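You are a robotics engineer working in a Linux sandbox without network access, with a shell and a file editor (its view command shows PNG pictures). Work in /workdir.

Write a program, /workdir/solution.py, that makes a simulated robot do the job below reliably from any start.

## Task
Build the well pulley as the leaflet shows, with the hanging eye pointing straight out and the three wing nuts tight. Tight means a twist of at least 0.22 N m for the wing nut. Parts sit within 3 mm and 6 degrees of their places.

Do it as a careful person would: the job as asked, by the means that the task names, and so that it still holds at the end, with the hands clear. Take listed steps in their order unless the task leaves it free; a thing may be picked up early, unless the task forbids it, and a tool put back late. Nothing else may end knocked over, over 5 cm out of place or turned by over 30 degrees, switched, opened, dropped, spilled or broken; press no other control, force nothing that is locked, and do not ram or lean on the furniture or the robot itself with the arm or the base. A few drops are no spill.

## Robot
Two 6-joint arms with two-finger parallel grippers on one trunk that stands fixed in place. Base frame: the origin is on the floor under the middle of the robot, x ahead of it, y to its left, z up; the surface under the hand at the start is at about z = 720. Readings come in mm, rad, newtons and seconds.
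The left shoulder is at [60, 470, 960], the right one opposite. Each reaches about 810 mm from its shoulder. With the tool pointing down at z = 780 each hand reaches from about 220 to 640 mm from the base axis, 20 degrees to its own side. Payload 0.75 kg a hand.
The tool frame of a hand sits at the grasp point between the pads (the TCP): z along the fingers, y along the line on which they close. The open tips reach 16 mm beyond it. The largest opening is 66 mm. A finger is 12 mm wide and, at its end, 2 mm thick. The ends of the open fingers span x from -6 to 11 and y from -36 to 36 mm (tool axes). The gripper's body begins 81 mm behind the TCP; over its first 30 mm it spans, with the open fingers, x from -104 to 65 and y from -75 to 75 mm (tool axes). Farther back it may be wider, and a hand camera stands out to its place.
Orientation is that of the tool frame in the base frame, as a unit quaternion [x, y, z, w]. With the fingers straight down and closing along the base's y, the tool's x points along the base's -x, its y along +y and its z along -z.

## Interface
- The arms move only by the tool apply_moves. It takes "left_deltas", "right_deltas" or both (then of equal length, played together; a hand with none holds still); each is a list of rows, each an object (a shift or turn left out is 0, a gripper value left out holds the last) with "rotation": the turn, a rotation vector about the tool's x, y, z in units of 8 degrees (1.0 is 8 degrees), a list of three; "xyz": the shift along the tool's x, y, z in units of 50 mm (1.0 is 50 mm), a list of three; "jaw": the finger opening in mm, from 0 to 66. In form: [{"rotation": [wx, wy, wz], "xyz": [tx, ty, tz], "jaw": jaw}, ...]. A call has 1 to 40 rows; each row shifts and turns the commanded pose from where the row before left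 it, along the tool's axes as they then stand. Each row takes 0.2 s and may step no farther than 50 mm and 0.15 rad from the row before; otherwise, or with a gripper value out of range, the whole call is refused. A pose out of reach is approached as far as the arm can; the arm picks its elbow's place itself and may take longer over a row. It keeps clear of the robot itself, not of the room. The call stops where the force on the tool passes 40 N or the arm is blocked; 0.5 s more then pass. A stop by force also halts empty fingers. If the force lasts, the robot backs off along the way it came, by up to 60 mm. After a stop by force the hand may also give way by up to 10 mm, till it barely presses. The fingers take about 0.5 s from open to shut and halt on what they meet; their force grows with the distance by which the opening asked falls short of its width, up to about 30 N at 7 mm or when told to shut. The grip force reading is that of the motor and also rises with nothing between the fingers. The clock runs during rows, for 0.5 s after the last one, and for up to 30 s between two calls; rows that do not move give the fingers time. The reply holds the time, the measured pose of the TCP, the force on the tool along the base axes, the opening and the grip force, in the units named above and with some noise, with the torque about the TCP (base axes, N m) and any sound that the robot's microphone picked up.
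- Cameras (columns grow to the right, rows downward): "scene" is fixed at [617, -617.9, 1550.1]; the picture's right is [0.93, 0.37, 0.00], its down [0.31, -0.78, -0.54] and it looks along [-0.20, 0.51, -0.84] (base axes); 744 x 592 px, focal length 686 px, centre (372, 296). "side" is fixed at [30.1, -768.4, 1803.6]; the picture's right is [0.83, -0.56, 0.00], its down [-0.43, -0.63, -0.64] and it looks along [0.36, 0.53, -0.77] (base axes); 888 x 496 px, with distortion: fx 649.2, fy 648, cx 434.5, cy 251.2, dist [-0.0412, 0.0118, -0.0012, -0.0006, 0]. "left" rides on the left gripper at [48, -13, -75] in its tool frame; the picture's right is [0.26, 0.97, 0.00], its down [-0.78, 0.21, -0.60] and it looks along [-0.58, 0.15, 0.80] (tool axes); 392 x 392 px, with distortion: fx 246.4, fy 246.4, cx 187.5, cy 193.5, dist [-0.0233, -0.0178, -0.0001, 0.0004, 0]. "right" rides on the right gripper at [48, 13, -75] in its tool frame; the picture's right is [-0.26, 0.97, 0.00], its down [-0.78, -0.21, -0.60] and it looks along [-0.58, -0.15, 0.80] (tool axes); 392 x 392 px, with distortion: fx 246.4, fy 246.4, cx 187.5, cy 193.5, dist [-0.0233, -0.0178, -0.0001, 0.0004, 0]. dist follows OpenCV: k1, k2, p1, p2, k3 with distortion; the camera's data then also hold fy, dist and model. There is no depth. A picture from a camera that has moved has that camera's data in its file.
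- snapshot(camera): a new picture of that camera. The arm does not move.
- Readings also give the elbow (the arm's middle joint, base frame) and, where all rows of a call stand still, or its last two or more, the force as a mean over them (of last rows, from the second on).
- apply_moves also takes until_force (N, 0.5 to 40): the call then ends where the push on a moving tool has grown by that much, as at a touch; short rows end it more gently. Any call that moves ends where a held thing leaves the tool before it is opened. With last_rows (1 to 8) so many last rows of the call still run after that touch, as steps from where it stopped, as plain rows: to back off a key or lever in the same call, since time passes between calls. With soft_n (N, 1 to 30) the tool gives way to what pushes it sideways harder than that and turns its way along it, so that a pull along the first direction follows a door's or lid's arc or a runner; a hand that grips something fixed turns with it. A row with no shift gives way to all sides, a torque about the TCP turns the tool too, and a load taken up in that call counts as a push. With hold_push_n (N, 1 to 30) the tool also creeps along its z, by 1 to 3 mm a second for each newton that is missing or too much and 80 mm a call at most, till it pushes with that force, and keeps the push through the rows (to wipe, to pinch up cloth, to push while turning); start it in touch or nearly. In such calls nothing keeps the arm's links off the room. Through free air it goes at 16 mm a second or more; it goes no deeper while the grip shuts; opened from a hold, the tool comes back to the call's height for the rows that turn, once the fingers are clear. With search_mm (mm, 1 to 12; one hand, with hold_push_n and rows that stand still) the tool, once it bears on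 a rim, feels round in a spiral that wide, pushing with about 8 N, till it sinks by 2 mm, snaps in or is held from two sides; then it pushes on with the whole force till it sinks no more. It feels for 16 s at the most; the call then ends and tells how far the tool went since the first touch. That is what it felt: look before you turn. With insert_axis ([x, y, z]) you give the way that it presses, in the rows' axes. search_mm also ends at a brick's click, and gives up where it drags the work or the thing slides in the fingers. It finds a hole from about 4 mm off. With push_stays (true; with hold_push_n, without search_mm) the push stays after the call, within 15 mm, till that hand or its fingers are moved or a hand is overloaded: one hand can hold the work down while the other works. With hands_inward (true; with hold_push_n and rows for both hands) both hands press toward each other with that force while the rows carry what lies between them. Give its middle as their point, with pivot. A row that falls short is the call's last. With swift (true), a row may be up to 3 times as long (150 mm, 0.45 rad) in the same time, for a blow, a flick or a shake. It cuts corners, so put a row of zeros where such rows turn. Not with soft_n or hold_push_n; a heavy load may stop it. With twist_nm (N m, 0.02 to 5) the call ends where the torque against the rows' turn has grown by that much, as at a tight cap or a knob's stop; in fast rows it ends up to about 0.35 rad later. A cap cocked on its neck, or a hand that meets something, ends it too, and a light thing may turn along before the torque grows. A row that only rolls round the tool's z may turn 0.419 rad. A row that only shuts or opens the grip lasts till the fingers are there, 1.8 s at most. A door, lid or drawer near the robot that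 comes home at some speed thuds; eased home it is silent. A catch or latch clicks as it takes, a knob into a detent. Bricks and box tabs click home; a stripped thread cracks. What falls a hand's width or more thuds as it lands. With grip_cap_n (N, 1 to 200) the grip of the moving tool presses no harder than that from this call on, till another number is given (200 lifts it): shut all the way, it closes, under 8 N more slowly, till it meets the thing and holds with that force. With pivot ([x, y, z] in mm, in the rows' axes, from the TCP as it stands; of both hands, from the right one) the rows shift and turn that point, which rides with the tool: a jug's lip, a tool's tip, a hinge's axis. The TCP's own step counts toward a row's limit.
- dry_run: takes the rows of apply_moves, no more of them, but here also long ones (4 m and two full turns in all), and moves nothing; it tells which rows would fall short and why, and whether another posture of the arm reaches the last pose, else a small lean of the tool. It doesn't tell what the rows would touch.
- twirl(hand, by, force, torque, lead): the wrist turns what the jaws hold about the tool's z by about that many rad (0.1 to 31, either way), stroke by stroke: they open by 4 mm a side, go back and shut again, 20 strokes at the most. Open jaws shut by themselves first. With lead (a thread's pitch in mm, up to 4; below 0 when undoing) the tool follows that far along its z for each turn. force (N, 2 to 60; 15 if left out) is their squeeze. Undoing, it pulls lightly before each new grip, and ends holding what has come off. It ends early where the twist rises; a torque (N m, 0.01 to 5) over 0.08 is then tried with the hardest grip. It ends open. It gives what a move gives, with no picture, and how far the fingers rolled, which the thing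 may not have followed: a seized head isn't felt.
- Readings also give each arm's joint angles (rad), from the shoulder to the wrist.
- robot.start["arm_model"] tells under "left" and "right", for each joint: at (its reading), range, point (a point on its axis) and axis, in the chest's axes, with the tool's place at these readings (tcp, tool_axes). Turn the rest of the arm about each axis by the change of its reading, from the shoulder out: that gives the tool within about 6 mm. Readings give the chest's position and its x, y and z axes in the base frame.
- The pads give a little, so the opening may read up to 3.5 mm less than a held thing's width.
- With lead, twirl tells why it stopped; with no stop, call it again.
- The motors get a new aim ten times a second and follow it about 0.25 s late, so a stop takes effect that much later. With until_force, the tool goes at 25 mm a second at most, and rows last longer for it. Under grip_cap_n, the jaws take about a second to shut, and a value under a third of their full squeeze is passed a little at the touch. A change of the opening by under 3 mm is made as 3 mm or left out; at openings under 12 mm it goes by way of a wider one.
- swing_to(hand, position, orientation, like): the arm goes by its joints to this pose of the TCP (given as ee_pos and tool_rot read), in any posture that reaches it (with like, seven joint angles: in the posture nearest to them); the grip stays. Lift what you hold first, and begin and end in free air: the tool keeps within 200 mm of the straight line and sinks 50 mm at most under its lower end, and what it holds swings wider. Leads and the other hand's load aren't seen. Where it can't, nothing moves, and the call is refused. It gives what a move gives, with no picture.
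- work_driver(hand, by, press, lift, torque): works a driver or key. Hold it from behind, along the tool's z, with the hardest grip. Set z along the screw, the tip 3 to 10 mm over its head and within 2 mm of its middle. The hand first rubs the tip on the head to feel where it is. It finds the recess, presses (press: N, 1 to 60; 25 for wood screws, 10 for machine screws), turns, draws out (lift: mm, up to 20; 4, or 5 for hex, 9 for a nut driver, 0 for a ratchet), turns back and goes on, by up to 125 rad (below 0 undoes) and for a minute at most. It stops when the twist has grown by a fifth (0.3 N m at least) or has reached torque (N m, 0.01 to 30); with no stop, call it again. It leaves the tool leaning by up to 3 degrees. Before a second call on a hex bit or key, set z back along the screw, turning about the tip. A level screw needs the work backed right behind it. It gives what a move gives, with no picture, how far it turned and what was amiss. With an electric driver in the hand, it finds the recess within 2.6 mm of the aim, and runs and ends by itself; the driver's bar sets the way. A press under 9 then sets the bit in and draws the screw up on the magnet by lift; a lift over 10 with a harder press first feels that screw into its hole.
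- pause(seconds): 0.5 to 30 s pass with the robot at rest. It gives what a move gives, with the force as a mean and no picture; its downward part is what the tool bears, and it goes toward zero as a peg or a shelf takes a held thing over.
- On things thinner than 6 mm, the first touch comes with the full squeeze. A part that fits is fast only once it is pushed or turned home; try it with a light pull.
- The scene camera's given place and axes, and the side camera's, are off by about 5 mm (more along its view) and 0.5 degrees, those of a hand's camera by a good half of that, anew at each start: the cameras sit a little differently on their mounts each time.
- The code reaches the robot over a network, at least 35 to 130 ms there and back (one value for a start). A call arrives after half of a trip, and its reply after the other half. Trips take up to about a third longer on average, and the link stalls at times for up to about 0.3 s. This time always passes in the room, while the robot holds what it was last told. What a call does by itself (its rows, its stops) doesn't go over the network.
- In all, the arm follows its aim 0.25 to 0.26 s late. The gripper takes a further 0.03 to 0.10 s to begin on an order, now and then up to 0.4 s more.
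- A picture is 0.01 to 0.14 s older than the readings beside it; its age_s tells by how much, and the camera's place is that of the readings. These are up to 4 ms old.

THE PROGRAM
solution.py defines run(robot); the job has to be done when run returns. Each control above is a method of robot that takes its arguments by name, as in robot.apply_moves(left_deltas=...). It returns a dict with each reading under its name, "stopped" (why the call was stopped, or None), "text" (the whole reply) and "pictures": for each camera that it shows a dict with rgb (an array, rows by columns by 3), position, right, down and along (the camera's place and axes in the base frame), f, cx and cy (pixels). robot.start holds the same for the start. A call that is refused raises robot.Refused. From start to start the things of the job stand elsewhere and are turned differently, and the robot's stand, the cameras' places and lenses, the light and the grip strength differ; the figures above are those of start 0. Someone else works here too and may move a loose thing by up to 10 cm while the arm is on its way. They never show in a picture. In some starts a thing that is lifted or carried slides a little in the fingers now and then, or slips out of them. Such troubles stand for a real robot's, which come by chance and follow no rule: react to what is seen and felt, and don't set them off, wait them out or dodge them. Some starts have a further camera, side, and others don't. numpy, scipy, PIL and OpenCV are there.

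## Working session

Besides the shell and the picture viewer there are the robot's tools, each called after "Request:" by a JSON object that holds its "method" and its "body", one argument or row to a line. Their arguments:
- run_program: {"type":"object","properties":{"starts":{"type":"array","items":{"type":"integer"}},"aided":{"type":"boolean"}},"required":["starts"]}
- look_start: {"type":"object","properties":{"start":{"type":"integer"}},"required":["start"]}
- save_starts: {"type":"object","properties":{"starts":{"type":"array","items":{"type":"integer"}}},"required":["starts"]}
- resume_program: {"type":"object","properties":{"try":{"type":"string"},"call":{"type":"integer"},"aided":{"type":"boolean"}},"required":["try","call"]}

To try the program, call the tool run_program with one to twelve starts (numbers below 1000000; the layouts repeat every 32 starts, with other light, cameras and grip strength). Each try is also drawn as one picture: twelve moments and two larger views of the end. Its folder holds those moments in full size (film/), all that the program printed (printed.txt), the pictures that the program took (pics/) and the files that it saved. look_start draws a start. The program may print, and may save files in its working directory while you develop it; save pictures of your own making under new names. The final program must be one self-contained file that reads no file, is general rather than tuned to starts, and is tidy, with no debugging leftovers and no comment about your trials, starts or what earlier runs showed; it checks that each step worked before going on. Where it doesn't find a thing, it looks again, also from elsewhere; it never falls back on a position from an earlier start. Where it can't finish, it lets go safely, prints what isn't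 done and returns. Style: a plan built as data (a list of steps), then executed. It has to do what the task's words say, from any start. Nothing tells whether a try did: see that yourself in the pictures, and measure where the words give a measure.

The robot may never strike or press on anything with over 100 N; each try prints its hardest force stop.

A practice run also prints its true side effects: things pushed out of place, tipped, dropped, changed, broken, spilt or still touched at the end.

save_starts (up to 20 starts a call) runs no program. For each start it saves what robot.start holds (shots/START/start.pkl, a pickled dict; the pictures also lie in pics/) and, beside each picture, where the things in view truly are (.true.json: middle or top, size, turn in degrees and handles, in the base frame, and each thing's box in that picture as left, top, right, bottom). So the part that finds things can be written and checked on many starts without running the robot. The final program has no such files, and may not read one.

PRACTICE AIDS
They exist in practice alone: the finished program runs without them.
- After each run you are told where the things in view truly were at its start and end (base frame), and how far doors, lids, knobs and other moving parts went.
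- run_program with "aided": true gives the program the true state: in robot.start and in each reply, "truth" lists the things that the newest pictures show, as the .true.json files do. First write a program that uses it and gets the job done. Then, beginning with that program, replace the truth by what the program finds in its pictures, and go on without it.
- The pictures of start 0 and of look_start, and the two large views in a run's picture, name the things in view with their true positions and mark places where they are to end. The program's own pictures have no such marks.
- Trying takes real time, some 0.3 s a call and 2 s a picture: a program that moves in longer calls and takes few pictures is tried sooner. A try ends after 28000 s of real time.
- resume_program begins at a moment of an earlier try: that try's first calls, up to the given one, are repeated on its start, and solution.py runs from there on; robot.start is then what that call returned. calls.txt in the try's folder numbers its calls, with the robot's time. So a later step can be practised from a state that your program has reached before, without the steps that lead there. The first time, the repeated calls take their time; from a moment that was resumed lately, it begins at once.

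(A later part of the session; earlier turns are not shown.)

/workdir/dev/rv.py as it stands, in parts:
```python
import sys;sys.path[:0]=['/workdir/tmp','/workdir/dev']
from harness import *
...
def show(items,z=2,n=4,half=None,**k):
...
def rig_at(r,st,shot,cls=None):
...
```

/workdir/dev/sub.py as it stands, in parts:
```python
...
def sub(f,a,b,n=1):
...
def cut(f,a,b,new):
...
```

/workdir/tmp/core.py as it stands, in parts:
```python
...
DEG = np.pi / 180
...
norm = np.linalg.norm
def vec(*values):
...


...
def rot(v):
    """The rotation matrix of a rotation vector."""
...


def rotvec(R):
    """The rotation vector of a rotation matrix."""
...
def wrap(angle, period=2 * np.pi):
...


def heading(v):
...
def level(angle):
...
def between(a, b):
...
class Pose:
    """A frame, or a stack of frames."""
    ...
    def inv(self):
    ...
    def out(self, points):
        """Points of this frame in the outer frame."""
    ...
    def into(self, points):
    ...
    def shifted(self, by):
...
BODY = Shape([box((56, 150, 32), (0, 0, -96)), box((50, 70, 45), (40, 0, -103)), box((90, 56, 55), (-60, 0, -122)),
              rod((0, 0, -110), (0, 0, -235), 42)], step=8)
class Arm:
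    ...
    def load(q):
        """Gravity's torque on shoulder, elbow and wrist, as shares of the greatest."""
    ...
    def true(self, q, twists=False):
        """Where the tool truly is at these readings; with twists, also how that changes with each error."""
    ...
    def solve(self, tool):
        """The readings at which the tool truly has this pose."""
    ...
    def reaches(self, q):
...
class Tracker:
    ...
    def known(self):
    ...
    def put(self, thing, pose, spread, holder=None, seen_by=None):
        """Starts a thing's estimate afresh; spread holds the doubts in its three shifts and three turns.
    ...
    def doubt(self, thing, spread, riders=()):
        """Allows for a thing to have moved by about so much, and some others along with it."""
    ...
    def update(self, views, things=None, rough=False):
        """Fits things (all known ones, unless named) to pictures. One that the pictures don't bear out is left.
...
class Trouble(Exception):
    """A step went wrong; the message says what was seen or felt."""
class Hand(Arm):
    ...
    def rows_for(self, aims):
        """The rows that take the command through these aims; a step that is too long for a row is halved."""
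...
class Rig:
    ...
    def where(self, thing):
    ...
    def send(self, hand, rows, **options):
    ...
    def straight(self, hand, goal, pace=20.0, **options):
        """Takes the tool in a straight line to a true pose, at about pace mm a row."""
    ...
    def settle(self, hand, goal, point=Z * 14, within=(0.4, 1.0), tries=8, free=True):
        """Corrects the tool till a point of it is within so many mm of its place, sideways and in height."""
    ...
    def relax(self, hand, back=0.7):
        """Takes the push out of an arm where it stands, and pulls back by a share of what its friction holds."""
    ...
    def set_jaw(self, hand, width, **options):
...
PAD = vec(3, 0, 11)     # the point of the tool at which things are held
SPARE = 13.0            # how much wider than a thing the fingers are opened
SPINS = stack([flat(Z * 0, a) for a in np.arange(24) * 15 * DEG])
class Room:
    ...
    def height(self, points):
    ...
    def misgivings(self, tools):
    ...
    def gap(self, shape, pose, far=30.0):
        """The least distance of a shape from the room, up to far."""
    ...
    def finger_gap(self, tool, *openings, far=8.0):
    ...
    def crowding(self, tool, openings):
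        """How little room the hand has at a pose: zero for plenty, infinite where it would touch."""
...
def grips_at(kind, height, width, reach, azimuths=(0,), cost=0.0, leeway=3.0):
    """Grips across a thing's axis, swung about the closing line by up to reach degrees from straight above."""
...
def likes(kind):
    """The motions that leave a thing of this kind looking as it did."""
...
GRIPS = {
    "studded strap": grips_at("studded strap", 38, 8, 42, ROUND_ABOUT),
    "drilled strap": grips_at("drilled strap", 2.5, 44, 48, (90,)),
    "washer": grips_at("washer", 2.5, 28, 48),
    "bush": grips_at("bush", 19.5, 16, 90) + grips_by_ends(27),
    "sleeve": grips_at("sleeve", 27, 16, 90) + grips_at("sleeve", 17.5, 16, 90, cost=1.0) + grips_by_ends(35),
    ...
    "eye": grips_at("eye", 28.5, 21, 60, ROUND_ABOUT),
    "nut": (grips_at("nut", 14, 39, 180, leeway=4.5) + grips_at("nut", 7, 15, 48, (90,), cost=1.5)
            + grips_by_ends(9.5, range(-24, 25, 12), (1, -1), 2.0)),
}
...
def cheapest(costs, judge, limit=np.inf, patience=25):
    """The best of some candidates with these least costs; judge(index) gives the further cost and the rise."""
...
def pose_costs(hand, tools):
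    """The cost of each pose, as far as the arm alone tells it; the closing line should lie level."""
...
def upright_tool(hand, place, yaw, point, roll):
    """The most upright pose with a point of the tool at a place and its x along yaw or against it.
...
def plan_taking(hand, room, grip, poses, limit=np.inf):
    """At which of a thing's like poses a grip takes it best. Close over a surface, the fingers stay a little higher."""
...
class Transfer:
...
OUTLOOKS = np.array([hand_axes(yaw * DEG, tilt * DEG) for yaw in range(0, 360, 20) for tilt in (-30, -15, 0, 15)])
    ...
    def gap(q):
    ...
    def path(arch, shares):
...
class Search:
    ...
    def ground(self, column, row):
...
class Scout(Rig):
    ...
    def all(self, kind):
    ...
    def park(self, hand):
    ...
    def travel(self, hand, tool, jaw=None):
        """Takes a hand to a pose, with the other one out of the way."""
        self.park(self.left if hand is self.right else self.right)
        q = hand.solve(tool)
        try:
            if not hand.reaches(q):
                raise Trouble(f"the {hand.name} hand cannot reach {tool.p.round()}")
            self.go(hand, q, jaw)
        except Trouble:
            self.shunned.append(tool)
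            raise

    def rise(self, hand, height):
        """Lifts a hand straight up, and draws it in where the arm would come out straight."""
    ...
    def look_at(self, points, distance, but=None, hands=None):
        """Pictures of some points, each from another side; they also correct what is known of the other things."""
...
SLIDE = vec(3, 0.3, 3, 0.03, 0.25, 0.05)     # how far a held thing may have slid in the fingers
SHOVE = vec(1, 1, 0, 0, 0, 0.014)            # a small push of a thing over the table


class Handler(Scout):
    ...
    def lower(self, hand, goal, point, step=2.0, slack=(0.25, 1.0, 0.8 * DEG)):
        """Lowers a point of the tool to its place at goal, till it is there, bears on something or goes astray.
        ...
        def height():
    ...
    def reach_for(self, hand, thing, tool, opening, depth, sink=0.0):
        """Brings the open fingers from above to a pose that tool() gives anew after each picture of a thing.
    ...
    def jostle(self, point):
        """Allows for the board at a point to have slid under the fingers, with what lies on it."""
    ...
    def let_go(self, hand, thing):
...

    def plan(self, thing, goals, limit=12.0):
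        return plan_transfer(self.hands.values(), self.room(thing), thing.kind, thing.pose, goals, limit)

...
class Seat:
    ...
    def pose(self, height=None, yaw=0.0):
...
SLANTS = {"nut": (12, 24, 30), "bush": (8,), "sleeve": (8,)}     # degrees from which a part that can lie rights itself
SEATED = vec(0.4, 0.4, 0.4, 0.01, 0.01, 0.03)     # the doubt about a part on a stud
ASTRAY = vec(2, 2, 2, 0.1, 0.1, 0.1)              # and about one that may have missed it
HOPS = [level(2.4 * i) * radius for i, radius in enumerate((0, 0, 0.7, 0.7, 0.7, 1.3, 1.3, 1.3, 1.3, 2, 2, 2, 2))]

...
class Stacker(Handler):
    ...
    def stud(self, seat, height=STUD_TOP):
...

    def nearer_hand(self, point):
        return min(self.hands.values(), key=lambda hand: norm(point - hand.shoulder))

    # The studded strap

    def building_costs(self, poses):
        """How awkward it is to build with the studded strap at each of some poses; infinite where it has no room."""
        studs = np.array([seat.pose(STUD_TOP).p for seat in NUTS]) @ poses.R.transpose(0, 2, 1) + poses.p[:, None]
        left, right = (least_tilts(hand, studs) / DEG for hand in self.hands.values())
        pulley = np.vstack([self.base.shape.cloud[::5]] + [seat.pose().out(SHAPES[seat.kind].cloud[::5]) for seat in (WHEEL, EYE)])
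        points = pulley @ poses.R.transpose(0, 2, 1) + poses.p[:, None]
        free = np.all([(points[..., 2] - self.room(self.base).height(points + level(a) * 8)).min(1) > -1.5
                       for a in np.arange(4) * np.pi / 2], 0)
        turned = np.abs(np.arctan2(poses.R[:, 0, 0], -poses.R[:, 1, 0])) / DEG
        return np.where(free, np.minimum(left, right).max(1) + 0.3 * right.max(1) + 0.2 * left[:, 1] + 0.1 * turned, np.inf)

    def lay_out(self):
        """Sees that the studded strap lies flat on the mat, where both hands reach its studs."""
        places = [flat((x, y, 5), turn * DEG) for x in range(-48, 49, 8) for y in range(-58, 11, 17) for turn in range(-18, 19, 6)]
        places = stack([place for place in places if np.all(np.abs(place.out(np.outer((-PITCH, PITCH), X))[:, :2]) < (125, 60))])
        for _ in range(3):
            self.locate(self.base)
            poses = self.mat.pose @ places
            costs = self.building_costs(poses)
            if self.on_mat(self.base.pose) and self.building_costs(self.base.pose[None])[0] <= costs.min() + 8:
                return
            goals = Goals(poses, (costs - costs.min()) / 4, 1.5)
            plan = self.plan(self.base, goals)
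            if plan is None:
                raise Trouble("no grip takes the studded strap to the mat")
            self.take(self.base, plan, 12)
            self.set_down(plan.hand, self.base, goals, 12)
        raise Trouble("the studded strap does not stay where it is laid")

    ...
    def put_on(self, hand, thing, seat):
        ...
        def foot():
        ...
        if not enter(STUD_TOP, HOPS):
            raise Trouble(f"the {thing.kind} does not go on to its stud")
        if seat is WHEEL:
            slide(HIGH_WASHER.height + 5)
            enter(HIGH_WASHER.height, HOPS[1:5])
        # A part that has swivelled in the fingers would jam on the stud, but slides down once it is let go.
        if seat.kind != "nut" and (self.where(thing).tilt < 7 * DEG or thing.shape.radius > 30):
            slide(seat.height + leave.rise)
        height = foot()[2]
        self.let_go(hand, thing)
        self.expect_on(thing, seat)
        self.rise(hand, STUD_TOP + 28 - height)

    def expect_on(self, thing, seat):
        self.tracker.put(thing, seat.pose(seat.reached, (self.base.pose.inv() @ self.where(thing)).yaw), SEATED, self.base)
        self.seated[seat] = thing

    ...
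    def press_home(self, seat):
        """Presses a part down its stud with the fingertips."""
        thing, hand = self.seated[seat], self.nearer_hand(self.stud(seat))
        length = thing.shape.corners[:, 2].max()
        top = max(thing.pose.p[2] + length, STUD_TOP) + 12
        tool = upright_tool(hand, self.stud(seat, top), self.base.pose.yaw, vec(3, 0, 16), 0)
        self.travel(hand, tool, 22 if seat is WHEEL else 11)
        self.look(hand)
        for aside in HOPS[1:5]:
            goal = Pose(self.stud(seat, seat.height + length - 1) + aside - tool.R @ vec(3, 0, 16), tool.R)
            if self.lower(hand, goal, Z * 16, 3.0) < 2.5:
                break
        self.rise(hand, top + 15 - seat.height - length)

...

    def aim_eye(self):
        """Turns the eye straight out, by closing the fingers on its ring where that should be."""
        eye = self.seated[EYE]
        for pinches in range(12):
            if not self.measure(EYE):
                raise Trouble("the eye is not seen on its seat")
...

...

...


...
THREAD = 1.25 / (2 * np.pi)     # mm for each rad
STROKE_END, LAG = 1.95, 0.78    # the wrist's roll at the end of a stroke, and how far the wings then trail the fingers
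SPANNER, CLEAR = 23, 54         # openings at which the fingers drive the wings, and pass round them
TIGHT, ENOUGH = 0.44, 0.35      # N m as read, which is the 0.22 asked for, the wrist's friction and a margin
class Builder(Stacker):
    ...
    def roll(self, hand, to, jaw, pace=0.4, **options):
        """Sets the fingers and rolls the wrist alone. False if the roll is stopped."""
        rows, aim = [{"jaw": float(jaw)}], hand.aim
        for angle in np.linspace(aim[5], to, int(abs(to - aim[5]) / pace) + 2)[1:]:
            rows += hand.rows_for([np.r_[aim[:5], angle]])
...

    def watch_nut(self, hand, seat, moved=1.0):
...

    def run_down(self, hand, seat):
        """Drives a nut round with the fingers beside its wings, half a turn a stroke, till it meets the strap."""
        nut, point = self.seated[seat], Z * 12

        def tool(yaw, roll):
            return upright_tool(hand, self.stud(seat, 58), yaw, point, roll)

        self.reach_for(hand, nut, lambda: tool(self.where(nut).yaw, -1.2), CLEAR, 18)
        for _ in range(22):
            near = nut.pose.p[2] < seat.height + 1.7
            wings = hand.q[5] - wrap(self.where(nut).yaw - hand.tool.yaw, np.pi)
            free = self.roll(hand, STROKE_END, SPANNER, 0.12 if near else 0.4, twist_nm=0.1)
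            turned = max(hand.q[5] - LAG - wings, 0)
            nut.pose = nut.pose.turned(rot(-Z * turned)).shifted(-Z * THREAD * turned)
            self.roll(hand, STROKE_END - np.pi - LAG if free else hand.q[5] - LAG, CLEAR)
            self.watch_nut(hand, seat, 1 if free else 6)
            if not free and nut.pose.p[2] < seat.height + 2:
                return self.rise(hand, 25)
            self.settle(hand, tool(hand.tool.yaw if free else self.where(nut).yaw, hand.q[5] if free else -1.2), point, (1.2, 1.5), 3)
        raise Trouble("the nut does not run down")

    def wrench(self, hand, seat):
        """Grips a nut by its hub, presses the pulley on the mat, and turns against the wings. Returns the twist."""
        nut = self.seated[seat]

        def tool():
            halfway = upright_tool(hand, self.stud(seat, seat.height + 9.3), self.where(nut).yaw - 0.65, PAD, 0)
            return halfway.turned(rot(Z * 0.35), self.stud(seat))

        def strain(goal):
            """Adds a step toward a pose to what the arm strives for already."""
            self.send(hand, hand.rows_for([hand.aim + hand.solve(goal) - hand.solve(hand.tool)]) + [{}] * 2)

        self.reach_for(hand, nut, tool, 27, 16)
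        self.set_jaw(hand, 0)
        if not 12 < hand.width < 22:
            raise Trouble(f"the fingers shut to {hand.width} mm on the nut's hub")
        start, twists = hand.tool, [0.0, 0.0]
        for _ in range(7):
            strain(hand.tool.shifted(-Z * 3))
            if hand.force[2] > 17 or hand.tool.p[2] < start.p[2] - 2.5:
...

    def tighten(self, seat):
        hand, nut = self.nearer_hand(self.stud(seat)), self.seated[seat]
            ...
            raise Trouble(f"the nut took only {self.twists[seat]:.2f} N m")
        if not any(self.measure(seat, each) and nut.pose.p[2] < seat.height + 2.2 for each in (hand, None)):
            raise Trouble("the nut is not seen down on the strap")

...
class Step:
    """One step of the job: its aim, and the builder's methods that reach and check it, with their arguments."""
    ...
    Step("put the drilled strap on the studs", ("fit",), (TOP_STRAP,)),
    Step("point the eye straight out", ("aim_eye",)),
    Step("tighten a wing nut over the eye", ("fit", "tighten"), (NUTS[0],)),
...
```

```bash
cd /workdir; cat > tmp/e1.py <<'E'
import sys;sys.path.insert(0,'/workdir/dev')
from sub import *
sub('p9a','''        height = foot()[2]
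        self.let_go(hand, thing)
''','''        height = foot()[2]
        if seat is TOP_STRAP:
            self.shake(hand)
        self.let_go(hand, thing)
''')
sub('p9a','''    def expect_on(self, thing, seat):''','''    def shake(self, hand):
        """Shakes the drilled strap between loose fingers, so that it drops off the shoulders under the threads."""
        star = np.repeat([sign * level(angle)[:2] for angle in vec(0, 90, 45, 135) * DEG for sign in (1, -1)] + [(0, 0)], 3, 0)
        self.relax(hand, 0)
        self.set_jaw(hand, 48)
        self.send(hand, hand.rows_for([hand.aim + vec(0.65 * u, 0, 0, 0, 1.5 * v, 0) * DEG for u, v in star]))
        self.tracker.doubt(self.base, 2 * SHOVE)

    def expect_on(self, thing, seat):''')
sub('p9a','''    def aim_eye(self):''','''    def bed_strap(self):
        """Sees that both ends of the drilled strap have come right down, and shakes it again till they have."""
        strap = self.seated[TOP_STRAP]
        for shakes in range(4):
            views = self.look_at([self.stud(TOP_STRAP, 40)] * 2, 180, strap)
            self.tracker.doubt(strap, (0.7, 0.7, 1.5, 0.01, 0.012, 0.01))
            self.tracker.update(views)
            if strap.pose.out(np.outer((-PITCH, PITCH), X))[:, 2].max() < TOP_STRAP.height + 1.5 + 0.25 * shakes:
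                return
            hand = self.nearer_hand(self.stud(TOP_STRAP))
            self.reach_for(hand, strap, lambda: upright_tool(hand, self.stud(TOP_STRAP, 42), self.base.pose.yaw, PAD, 0), 60, 20)
            self.shake(hand)
            self.set_jaw(hand, 60)
            self.rise(hand, 45)
        raise Trouble("the drilled strap stays on the shoulders of the studs")

    def aim_eye(self):''')
sub('p9c','''    Step("point the eye straight out"''','''    Step("bring the drilled strap right down", ("bed_strap",)),
    Step("point the eye straight out"''')
sub('p9b','''        rows, aim = [{"jaw": float(jaw)}], hand.aim
''','''        rows, aim = [{"jaw": float(jaw)}], hand.aim.copy()
        # Shoulder and elbow would creep on toward aims that still lead them.
        aim[1:3] -= (hand.drag[:, 1] * hand.way)[1:3]
        hand.way[1:3] = 0
''')
E
python tmp/e1.py; cat dev/sub.py; grep -n "plan\|rearr\|TROUBLE\|inspect" runs/024_start106/log.txt | tail -12 | cut -c1-150;  grep -n "let go\|TROUBLE" runs/024_start103/log.txt | head -20 | cut -c1-150
```

```text
import glob
def sub(f,a,b,n=1):
    f=glob.glob(f'/workdir/src/{f}*')[0] if '/' not in f else f
    s=open(f).read();assert s.count(a)>=1,(f,a);assert n==0 or s.count(a)==1,('many',f,a);open(f,'w').write(s.replace(a,b))
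def cut(f,a,b,new):
    "replace from the start of a up to the start of b"
    f=glob.glob(f'/workdir/src/{f}*')[0] if '/' not in f else f
    s=open(f).read();i=s.index(a);j=s.index(b,i+1) if b else len(s);open(f,'w').write(s[:i]+new+s[j:])
187:[832|198]  rearrange True
188:[832|198]  plan 7056 0.3s None
189:[832|198]  plan 2016 0.3s None
190:[832|198]  plan 24 0.1s None
191:[832|198] TROUBLE  no grip takes the nut to its stud t1392 cpu108
193:[841|202]  inspect nut [ 425 -442  726] y177 t116 s0.86 TRUE[ 426 -441  726] y177 t117
194:[841|202]  plan 24 0.0s None
195:[841|202]  rearrange True
196:[841|202]  plan 7056 0.2s None
197:[841|202]  plan 2016 0.2s None
198:[841|202]  plan 24 0.0s None
199:[841|202] TROUBLE  no grip takes the nut to its stud t1423 cpu111
18:[73|24]  let go studded strap [ 482 -128  751] y-88 t1 s0.94 TRUE[ 480 -130  753] y-88 t0 F-4 handtilt 12
26:[118|35]  let go washer [ 482 -129  767] y32 t0 s0.84 TRUE[ 481 -130  768] y37 t1 F10 handtilt 0
34:[185|45]  let go bush [ 483 -127  746] y-73 t0 s0.96 TRUE[ 482 -129  747] y-31 t2 F4 handtilt 1
43:[222|53]  let go wheel [413 139 743] y-150 t0 s0.80 TRUE[411 138 742] y29 t0 F-5 handtilt 0
51:[278|64]  let go wheel [ 484 -127  746] y-28 t0 s0.62 TRUE[ 482 -128  746] y62 t0 F2 handtilt 42
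63:[364|82]  let go washer [ 485 -126  765] y32 t0 s0.91 TRUE[ 483 -127  764] y48 t1 F4 handtilt 1
71:[412|92]  let go sleeve [481 -51 747] y-28 t1 s0.99 TRUE[480 -52 747] y-55 t1 F2 handtilt 12
79:[463|102]  let go eye [ 488 -227  747] y-88 t0 s0.91 TRUE[ 487 -229  747] y-88 t1 F2 handtilt 1
87:[471|105] TROUBLE  no grip takes the drilled strap to its stud t703 cpu64
94:[481|109] TROUBLE  no grip takes the drilled strap to its stud t743 cpu65
101:[491|113] TROUBLE  no grip takes the drilled strap to its stud t782 cpu66
108:[501|117] TROUBLE  no grip takes the drilled strap to its stud t822 cpu68
115:[511|121] TROUBLE  no grip takes the drilled strap to its stud t862 cpu69
122:[521|125] TROUBLE  no grip takes the drilled strap to its stud t902 cpu70
129:[531|129] TROUBLE  no grip takes the drilled strap to its stud t942 cpu71
```

```bash
cd /workdir; cat > tmp/e1.py <<'E'
import sys;sys.path.insert(0,'/workdir/dev')
from sub import *
sub('p9b','''        rows, aim = [{"jaw": float(jaw)}], hand.aim.copy()
        # Shoulder and elbow would creep on toward aims that still lead them.
        aim[1:3] -= (hand.drag[:, 1] * hand.way)[1:3]
        hand.way[1:3] = 0
''','''        rows, aim = [{"jaw": float(jaw)}], hand.aim
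''')
cut('p9b','    def run_down','    def tighten','''    def run_down(self, hand, seat):
        """Drives a nut round with the fingers beside its wings, half a turn a stroke, till it meets the strap."""
        nut, point, stops = self.seated[seat], Z * 12, 0

        def tool(yaw, roll):
            return upright_tool(hand, self.stud(seat, np.clip(nut.pose.p[2] + 14, 58, 64)), yaw, point, roll)

        self.reach_for(hand, nut, lambda: tool(self.where(nut).yaw, -1.2), CLEAR, 18)
        for _ in range(22):
            # The joints would creep on toward aims that still lead them.
            if hand.way[:3].any():
                self.relax(hand, 0)
            near = nut.pose.p[2] < seat.height + 1.7
            wings = hand.q[5] - wrap(self.where(nut).yaw - hand.tool.yaw, np.pi)
            free = self.roll(hand, STROKE_END, SPANNER, 0.12 if near else 0.4, twist_nm=0.1)
            stops = 0 if free else stops + 1
            turned = max(hand.q[5] - LAG - wings, 0)
            nut.pose = nut.pose.turned(rot(-Z * turned)).shifted(-Z * THREAD * turned)
            spare = self.base.pose.into(hand.tool.out(Z * 16))[2] - CLEAR / 2 * np.sin(hand.tool.tilt) - seat.height
            if spare < 2:
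                self.rise(hand, 3.5 - spare)
                self.relax(hand, 0)
            self.roll(hand, STROKE_END - np.pi - LAG if free else hand.q[5] - LAG, CLEAR)
            self.watch_nut(hand, seat, 1 if free else 6)
            if stops and nut.pose.p[2] < seat.height + 2 * min(stops, 2):
                return self.rise(hand, 25)
            if stops == 3:
                break
            self.settle(hand, tool(hand.tool.yaw if free else self.where(nut).yaw, hand.q[5] if free else -1.2), point, (1.3, 2), 3)
        raise Trouble("the nut does not run down")

    def wrench(self, hand, seat):
        """Grips a nut by its hub, presses the pulley on the mat, and turns against the wings. Returns the twist."""
        nut = self.seated[seat]

        def tool():
            halfway = upright_tool(hand, self.stud(seat, seat.height + 9.3), self.where(nut).yaw - 0.65, PAD, 0)
            return halfway.turned(rot(Z * 0.35), self.stud(seat))

        def strain(goal):
            """Adds a step toward a pose to what the arm strives for already."""
            aim = np.clip(hand.aim + hand.solve(goal) - hand.solve(hand.tool), hand.LOW - 0.04, hand.HIGH + 0.025)
            self.send(hand, hand.rows_for([aim]) + [{}] * 2)

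        def slipping():
            """Where the twist rises no more, the pulley is turning on the mat."""
            return len(twists) > 8 and 0.33 < np.mean(twists[-3:]) < np.mean(twists[-8:-5])

        self.reach_for(hand, nut, tool, 27, 16)
        self.set_jaw(hand, 0)
        if not 12 < hand.width < 22:
            raise Trouble(f"the fingers shut to {hand.width} mm on the nut's hub")
        start, twists = hand.tool, [0.0, 0.0]
        for _ in range(11):
            strain(hand.tool.shifted(-Z * 3))
            if hand.force[2] > 17 or hand.tool.p[2] < start.p[2] - 2.5:
                break
        while len(twists) < 42 and np.mean(twists[-2:]) < TIGHT and not slipping():
            goal = hand.tool.turned(rot(-Z * (0.06 if twists[-1] < 0.3 else 0.04)), self.stud(seat))
            if not hand.reaches(hand.solve(goal)):
                break
            strain(goal.shifted(-Z * 1.5 * (hand.force[2] < 10)))
            twists.append(-hand.torque @ hand.tool.axis)
        nut.pose = nut.pose.turned(rot(Z * min(rotvec(hand.tool.R @ start.R.T)[2] + 0.35, 0)))
        self.relax(hand, 0)
        self.set_jaw(hand, 30)
        self.rise(hand, 40)
        self.watch_nut(hand, seat, 6)
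        return np.convolve(twists, (0.5, 0.5)).max()

''')
sub('p9b','nut.pose.p[2] < seat.height + 2.2 for each','nut.pose.p[2] < seat.height + 3 for each')
sub('p7','''        """Takes a hand to a pose, with the other one out of the way."""
        self.park(self.left if hand is self.right else self.right)
        q = hand.solve(tool)
        try:
            if not hand.reaches(q):
                raise''','''        """Takes a hand to a pose in free air or to a little short of it, with the other one out of the way."""
        self.park(self.left if hand is self.right else self.right)
        postures = (hand.solve(tool.shifted(-level(heading(tool.p - hand.shoulder)) * short)) for short in range(0, 13, 3))
        q = next(filter(hand.reaches, postures), None)
        try:
            if q is None:
                raise''')
E
python tmp/e1.py; cd dev; cat ../src/p*.py > ../tmp/core.py; cat > q25.py <<'E'
from rv import *
rig=rig_at(24,106,202)
nut=min(rig.all('nut'),key=lambda t:norm(t.pose.p-vec(425,-442,726)))
for t in rig.tracker.known(): print(t.kind,t.pose.p,round(t.pose.yaw/DEG))
room=rig.room(nut);h=rig.right
print([p.p for s,p in room.pairs[-2:]])
poses=nut.pose@likes('nut');out=[]
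for g in GRIPS['nut']:
    tools=poses@g.tool
    c=pose_costs(h,tools)
    for i in range(len(c)):
        if np.isfinite(c[i]):
            r=plan_taking(h,room,g,poses[i:i+1])
            out.append((g.width,round(between(tools[i].axis,-Z)/DEG),round(heading(tools[i].axis)/DEG),round(c[i],1),round(room.finger_gap(tools[i],*g.openings),1),round(room.gap(BODY,tools[i]),1),r and round(r.cost,1)))
for o in out: print(*o)
show([(24,106,[201,202])],2,2)
E
python q25.py
```

```text
mat [464.  -75.6 720. ] -90
parts board [ 406.5 -341.2  720. ] -93
wheel board [422.  234.8 720. ] -95
leaflet [547.1 -59.6 720. ] -90
studded strap [409.4 -57.9 724.6] -94
drilled strap [409.6 -58.  764.4] -94
wheel [409.4 -57.6 733.1] -171
eye [ 403.6 -131.2  728.6] -94
washer [409.  -57.7 759.9] -124
washer [409.1 -57.2 728.3] -95
bush [409.1 -57.6 732.5] -139
sleeve [414.9  17.  728.6] -34
nut [ 424.7 -450.9  730.7] 178
nut [409.5 -57.9 767.5] -23
nut [ 403.9 -132.6  767.4] 19
[array([622. , 434.8, 720. ]), array([ 606.5, -541.2,  720. ])]
39 63 88 1.9 -2.2 -74.2 None
39 63 88 2.3 -2.7 -73.0 None
39 57 88 1.6 -2.4 -64.2 None
39 51 88 1.3 -2.6 -43.6 None
39 45 88 1.0 -2.6 -49.1 None
39 39 88 0.7 -2.6 -54.0 None
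39 33 88 0.5 -2.6 -40.4 None
39 27 89 0.4 -2.4 -25.4 None
39 21 89 0.2 -2.2 -10.0 None
39 15 90 0.1 -1.9 1.8 None
39 9 91 0.0 -1.5 14.6 None
39 3 99 0.0 -1.1 28.4 None
39 3 -101 0.1 -1.2 30.0 None
39 9 -95 0.2 -1.7 30.0 None
39 15 -94 0.3 -2.1 30.0 None
39 21 -94 0.4 -2.7 30.0 None
39 27 -93 0.6 -3.0 30.0 None
39 33 -93 0.8 -3.1 20.8 None
39 39 -93 1.0 -3.8 10.5 None
39 45 -93 1.3 -4.4 6.9 None
39 51 -93 1.6 -4.4 3.8 None
39 57 -93 1.9 -6.0 -1.9 None
39 57 -93 1.6 -6.5 -29.9 None
39 51 -93 1.3 -4.5 -14.3 None
39 45 -93 1.0 -4.5 -4.2 None
39 39 -93 0.8 -3.7 -2.2 None
39 33 -93 0.5 -2.9 7.2 None
39 27 -93 0.4 -2.8 17.8 None
39 21 -94 0.2 -2.5 30.0 None
39 15 -94 0.1 -2.0 30.0 None
39 9 -95 0.0 -1.6 30.0 None
39 3 -101 0.0 -1.2 30.0 None
39 3 99 0.0 -1.2 30.0 None
39 9 91 0.1 -1.6 30.0 None
39 15 90 0.2 -2.0 30.0 None
39 21 89 0.4 -2.4 30.0 None
39 27 89 0.6 -2.6 22.2 None
39 33 88 0.8 -2.8 8.9 None
39 39 88 1.0 -3.0 -3.4 None
39 45 88 1.3 -3.0 -23.9 None
39 51 88 1.6 -3.0 -38.2 None
39 57 88 1.9 -2.9 -59.2 None
39 63 88 1.9 -2.2 -74.2 None
39 63 88 2.3 -2.7 -73.0 None
9.5 35 -49 3.0 -3.4 22.3 None
9.5 35 -49 3.0 -3.2 20.0 None
9.5 29 -68 2.8 -2.9 26.9 None
9.5 29 -68 2.9 -2.8 26.9 None
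9.5 27 -93 2.7 -2.4 27.2 None
9.5 27 -93 2.9 -2.4 28.0 None
9.5 30 -118 2.8 -3.0 22.0 None
9.5 30 -118 3.1 -3.0 20.8 None
9.5 36 -137 3.0 -3.2 14.6 None
9.5 36 -137 3.3 -3.4 14.7 None
```

View /workdir/tmp/a.png

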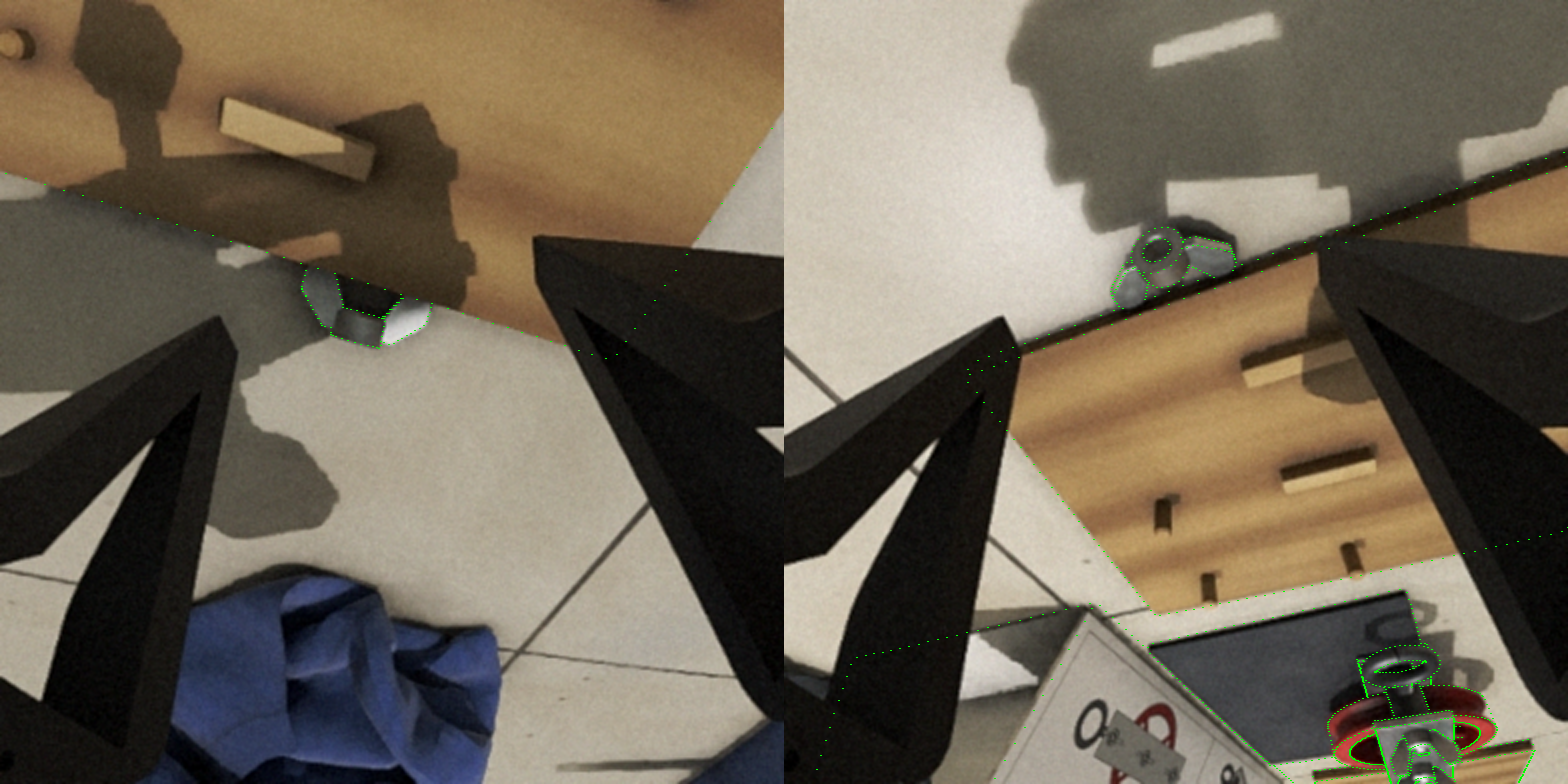

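```bash
cd /workdir; cat > tmp/e1.py <<'E'
import sys;sys.path.insert(0,'/workdir/dev')
from sub import *
sub('p5','''    "nut": (grips_at("nut", 14, 39, 180, leeway=4.5) + grips_at("nut", 7, 15, 48, (90,), cost=1.5)
            + grips_by_ends''','''    "nut": (grips_at("nut", 14, 39, 180, leeway=4.5) + grips_at("nut", 10, 39, 150, cost=2.0)
            + grips_at("nut", 7, 15, 48, (90,), cost=1.5) + grips_by_ends''')
sub('p8','''    def plan(self, thing, goals, limit=12.0):''','''    def drag_clear(self, thing):
        """Presses the fingertips on a thing that no grip can take, and drags it toward free and level ground."""
        room, points, centre = self.room(thing), thing.pose.out(thing.shape.cloud), thing.pose.out(thing.shape.centre)
        about = np.array([way * r for way in SPINS.R[:, 0] for r in (0.5 * thing.shape.radius, thing.shape.radius + 10)])

        def blocked(way):
            return max((room.height(points + way * far) - points[:, 2]).max() for far in (8, 16, 24))

        def hindrance(way):
            return max(blocked(way), 1.5) + np.abs(room.height(centre + 25 * way + about) - points[:, 2].min()).mean()

        way, hand = min(SPINS.R[:, 0], key=hindrance), self.nearer_hand(centre)
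        top = points[np.argmax(points[:, 2] - 0.5 * norm((points - centre)[:, :2], axis=1))]
        tools = Pose(top - OUTLOOKS @ TIP, OUTLOOKS)
        reach = cheapest(hand.strain(tools) + room.misgivings(tools),
                         lambda index: (room.crowding(tools[index].shifted(Z * 2), [0]), 0), patience=60)
        if reach and blocked(way) < 3:
            touch = thing.pose.inv() @ tools[reach.index]
            self.reach_for(hand, thing, lambda: thing.pose @ touch, 0, 3)
            self.lower(hand, hand.tool.shifted(-Z * 6), PAD, 1.5)
            self.straight(hand, hand.tool.shifted(25 * way - 2 * Z), 4, free=False)
            self.jostle(centre)
            self.tracker.put(thing, thing.pose.shifted(18 * way), ASTRAY)
            self.rise(hand, 45)

    def nearer_hand(self, point):
        return min(self.hands.values(), key=lambda hand: norm(point - hand.shoulder))

    def plan(self, thing, goals, limit=12.0):''')
sub('p9a','''    def nearer_hand(self, point):
        return min(self.hands.values(), key=lambda hand: norm(point - hand.shoulder))

''','')
sub('p9a','''SEATED = vec(0.4, 0.4, 0.4, 0.01, 0.01, 0.03)     # the doubt about a part on a stud
ASTRAY = vec(2, 2, 2, 0.1, 0.1, 0.1)              # and about one that may have missed it
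''','''SEATED = vec(0.4, 0.4, 0.4, 0.01, 0.01, 0.03)     # the doubt about a part on a stud
''')
sub('p8','''SHOVE = vec(1, 1, 0, 0, 0, 0.014)            # a small push of a thing over the table
''','''SHOVE = vec(1, 1, 0, 0, 0, 0.014)            # a small push of a thing over the table
ASTRAY = vec(2, 2, 2, 0.1, 0.1, 0.1)         # the doubt about a thing that has yet to be looked for
''')
sub('p5','''SPARE = 13.0 ''','''TIP = vec(3, 0, 16)     # and that with which the shut fingers press
SPARE = 13.0 ''')
sub('p9a','vec(3, 0, 16)','TIP',0)
sub('p9a','''        if plan is None:
            raise Trouble(f"no grip takes the {thing.kind} to its stud")''','''        if plan is None:
            self.drag_clear(thing)
            raise Trouble(f"no grip takes the {thing.kind} to its stud")''')
sub('p9a','''        return np.where(free, np.minimum(left, right).max(1) + 0.3 * right.max(1) + 0.2 * left[:, 1] + 0.1 * turned, np.inf)''',
'''        # The right hand brings the small parts; the left one has to bring the large ones to the middle.
        bringing = 0.3 * right.max(1) + 0.2 * left[:, 1] + 2 * np.maximum(left[:, 1] - 30, 0)
        return np.where(free, np.minimum(left, right).max(1) + bringing + 0.1 * turned, np.inf)''')
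E
python tmp/e1.py; cd dev; cat ../src/p*.py > ../tmp/core.py; ls ../shots | tr '\n' ' '; ls ../shots/7 ../shots/7/pics; python - <<'E'
import json
d=json.load(open('/workdir/shots/7/pics/000_scene.true.json'));print(str(d)[:500])
E
```

```text
0 1 10 11 12 13 14 15 16 17 18 19 2 20 21 22 23 24 25 26 27 28 29 3 30 31 4 5 6 7 8 9 ../shots/7:
pics
start.pkl

../shots/7/pics:
000_left.json
000_left.png
000_left.true.json
000_right.json
000_right.png
000_right.true.json
000_scene.json
000_scene.png
000_scene.true.json
000_side.json
000_side.png
000_side.true.json
{'time_s': 0.0, 'things': [{'name': 'studded strap', 'centre': [533.0, -90.0, 753.0], 'size': [180.0, 44.0, 55.0], 'yaw': -88.0, 'tilt': 0, 'foot_top_z': [725.0, 780.0], 'box': [295, 297, 362, 358]}, {'name': 'nylon washer', 'centre': [510.0, -340.0, 739.0], 'size': [28.0, 28.0, 4.0], 'yaw': -90.0, 'tilt': 0, 'foot_top_z': [737.0, 741.0], 'box': [431, 233, 446, 246]}, {'name': 'nylon washer', 'centre': [510.0, -398.0, 739.0], 'size': [28.0, 28.0, 4.0], 'yaw': -90.0, 'tilt': 0, 'foot_top_z': [737
```

```bash
cd /workdir; ls; ls dev src exp; wc -l src/*.py; cat dev/mk.sh dev/build.py
```

```text
dev
exp
pics
runs
shots
solution.py
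src
start0
tmp
truth_all.txt
dev:
an1.py
build.py
cal1.py
ed1.py
ed2.py
ed3.py
ed4.py
ed5.py
f1.py
f2.py
f3.py
f4.py
fit0.py
harness.py
joints.py
kin.py
lib.py
mk.sh
offline.py
ortho0.py
q.py
q2.py
q20.py
q21.py
q22.py
q23.py
q24.py
q25.py
q3.py
q4.py
q5.py
q6.py
q7.py
q8.py
ramp.py
rv.py
shapefit.py
sub.py
t.py
t1.py
vis0.py

exp:
e1.py
e10.py
e11.py
e2.py
e3.py
e4.py
e5.py
e6.py
e7.py
e8.py
e9.py
full.py
shake.py
strip.py

src:
p1_geometry.py
p2_arm.py
p3_vision.py
p4_motion.py
p5_planning.py
p6_finding.py
p7_scout.py
p8_handling.py
p9a_building.py
p9b_screwing.py
p9c_plan.py
   302 src/p1_geometry.py
   127 src/p2_arm.py
   451 src/p3_vision.py
   205 src/p4_motion.py
   326 src/p5_planning.py
   269 src/p6_finding.py
   272 src/p7_scout.py
   222 src/p8_handling.py
   342 src/p9a_building.py
   125 src/p9b_screwing.py
    64 src/p9c_plan.py
  2705 total
#!/bin/bash
# mk.sh experiment.py : builds a throw-away solution.py that imports the core from a build folder
cd /workdir
B=tmp/b$(date +%s); mkdir -p $B
cat src/p*.py > $B/core.py; cp dev/harness.py $B/
cp $B/core.py tmp/core.py
( echo "import sys; sys.path.insert(0,'/workdir/$B')"; echo "from harness import *"; cat $1 ) > solution.py
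python3 -c "import ast;ast.parse(open('solution.py').read())" && python3 solution.py
import glob,sys
def source(upto='p9'):
    return ''.join(open(f).read() for f in sorted(glob.glob('/workdir/src/p*.py')) if f.split('/')[-1][:2]<=upto)
if __name__=='__main__':
    s=source(sys.argv[1] if len(sys.argv)>1 else 'p9')
    for f in sys.argv[2:]: s+='\n\n'+open(f).read()
    open('/workdir/solution.py','w').write(s)
```

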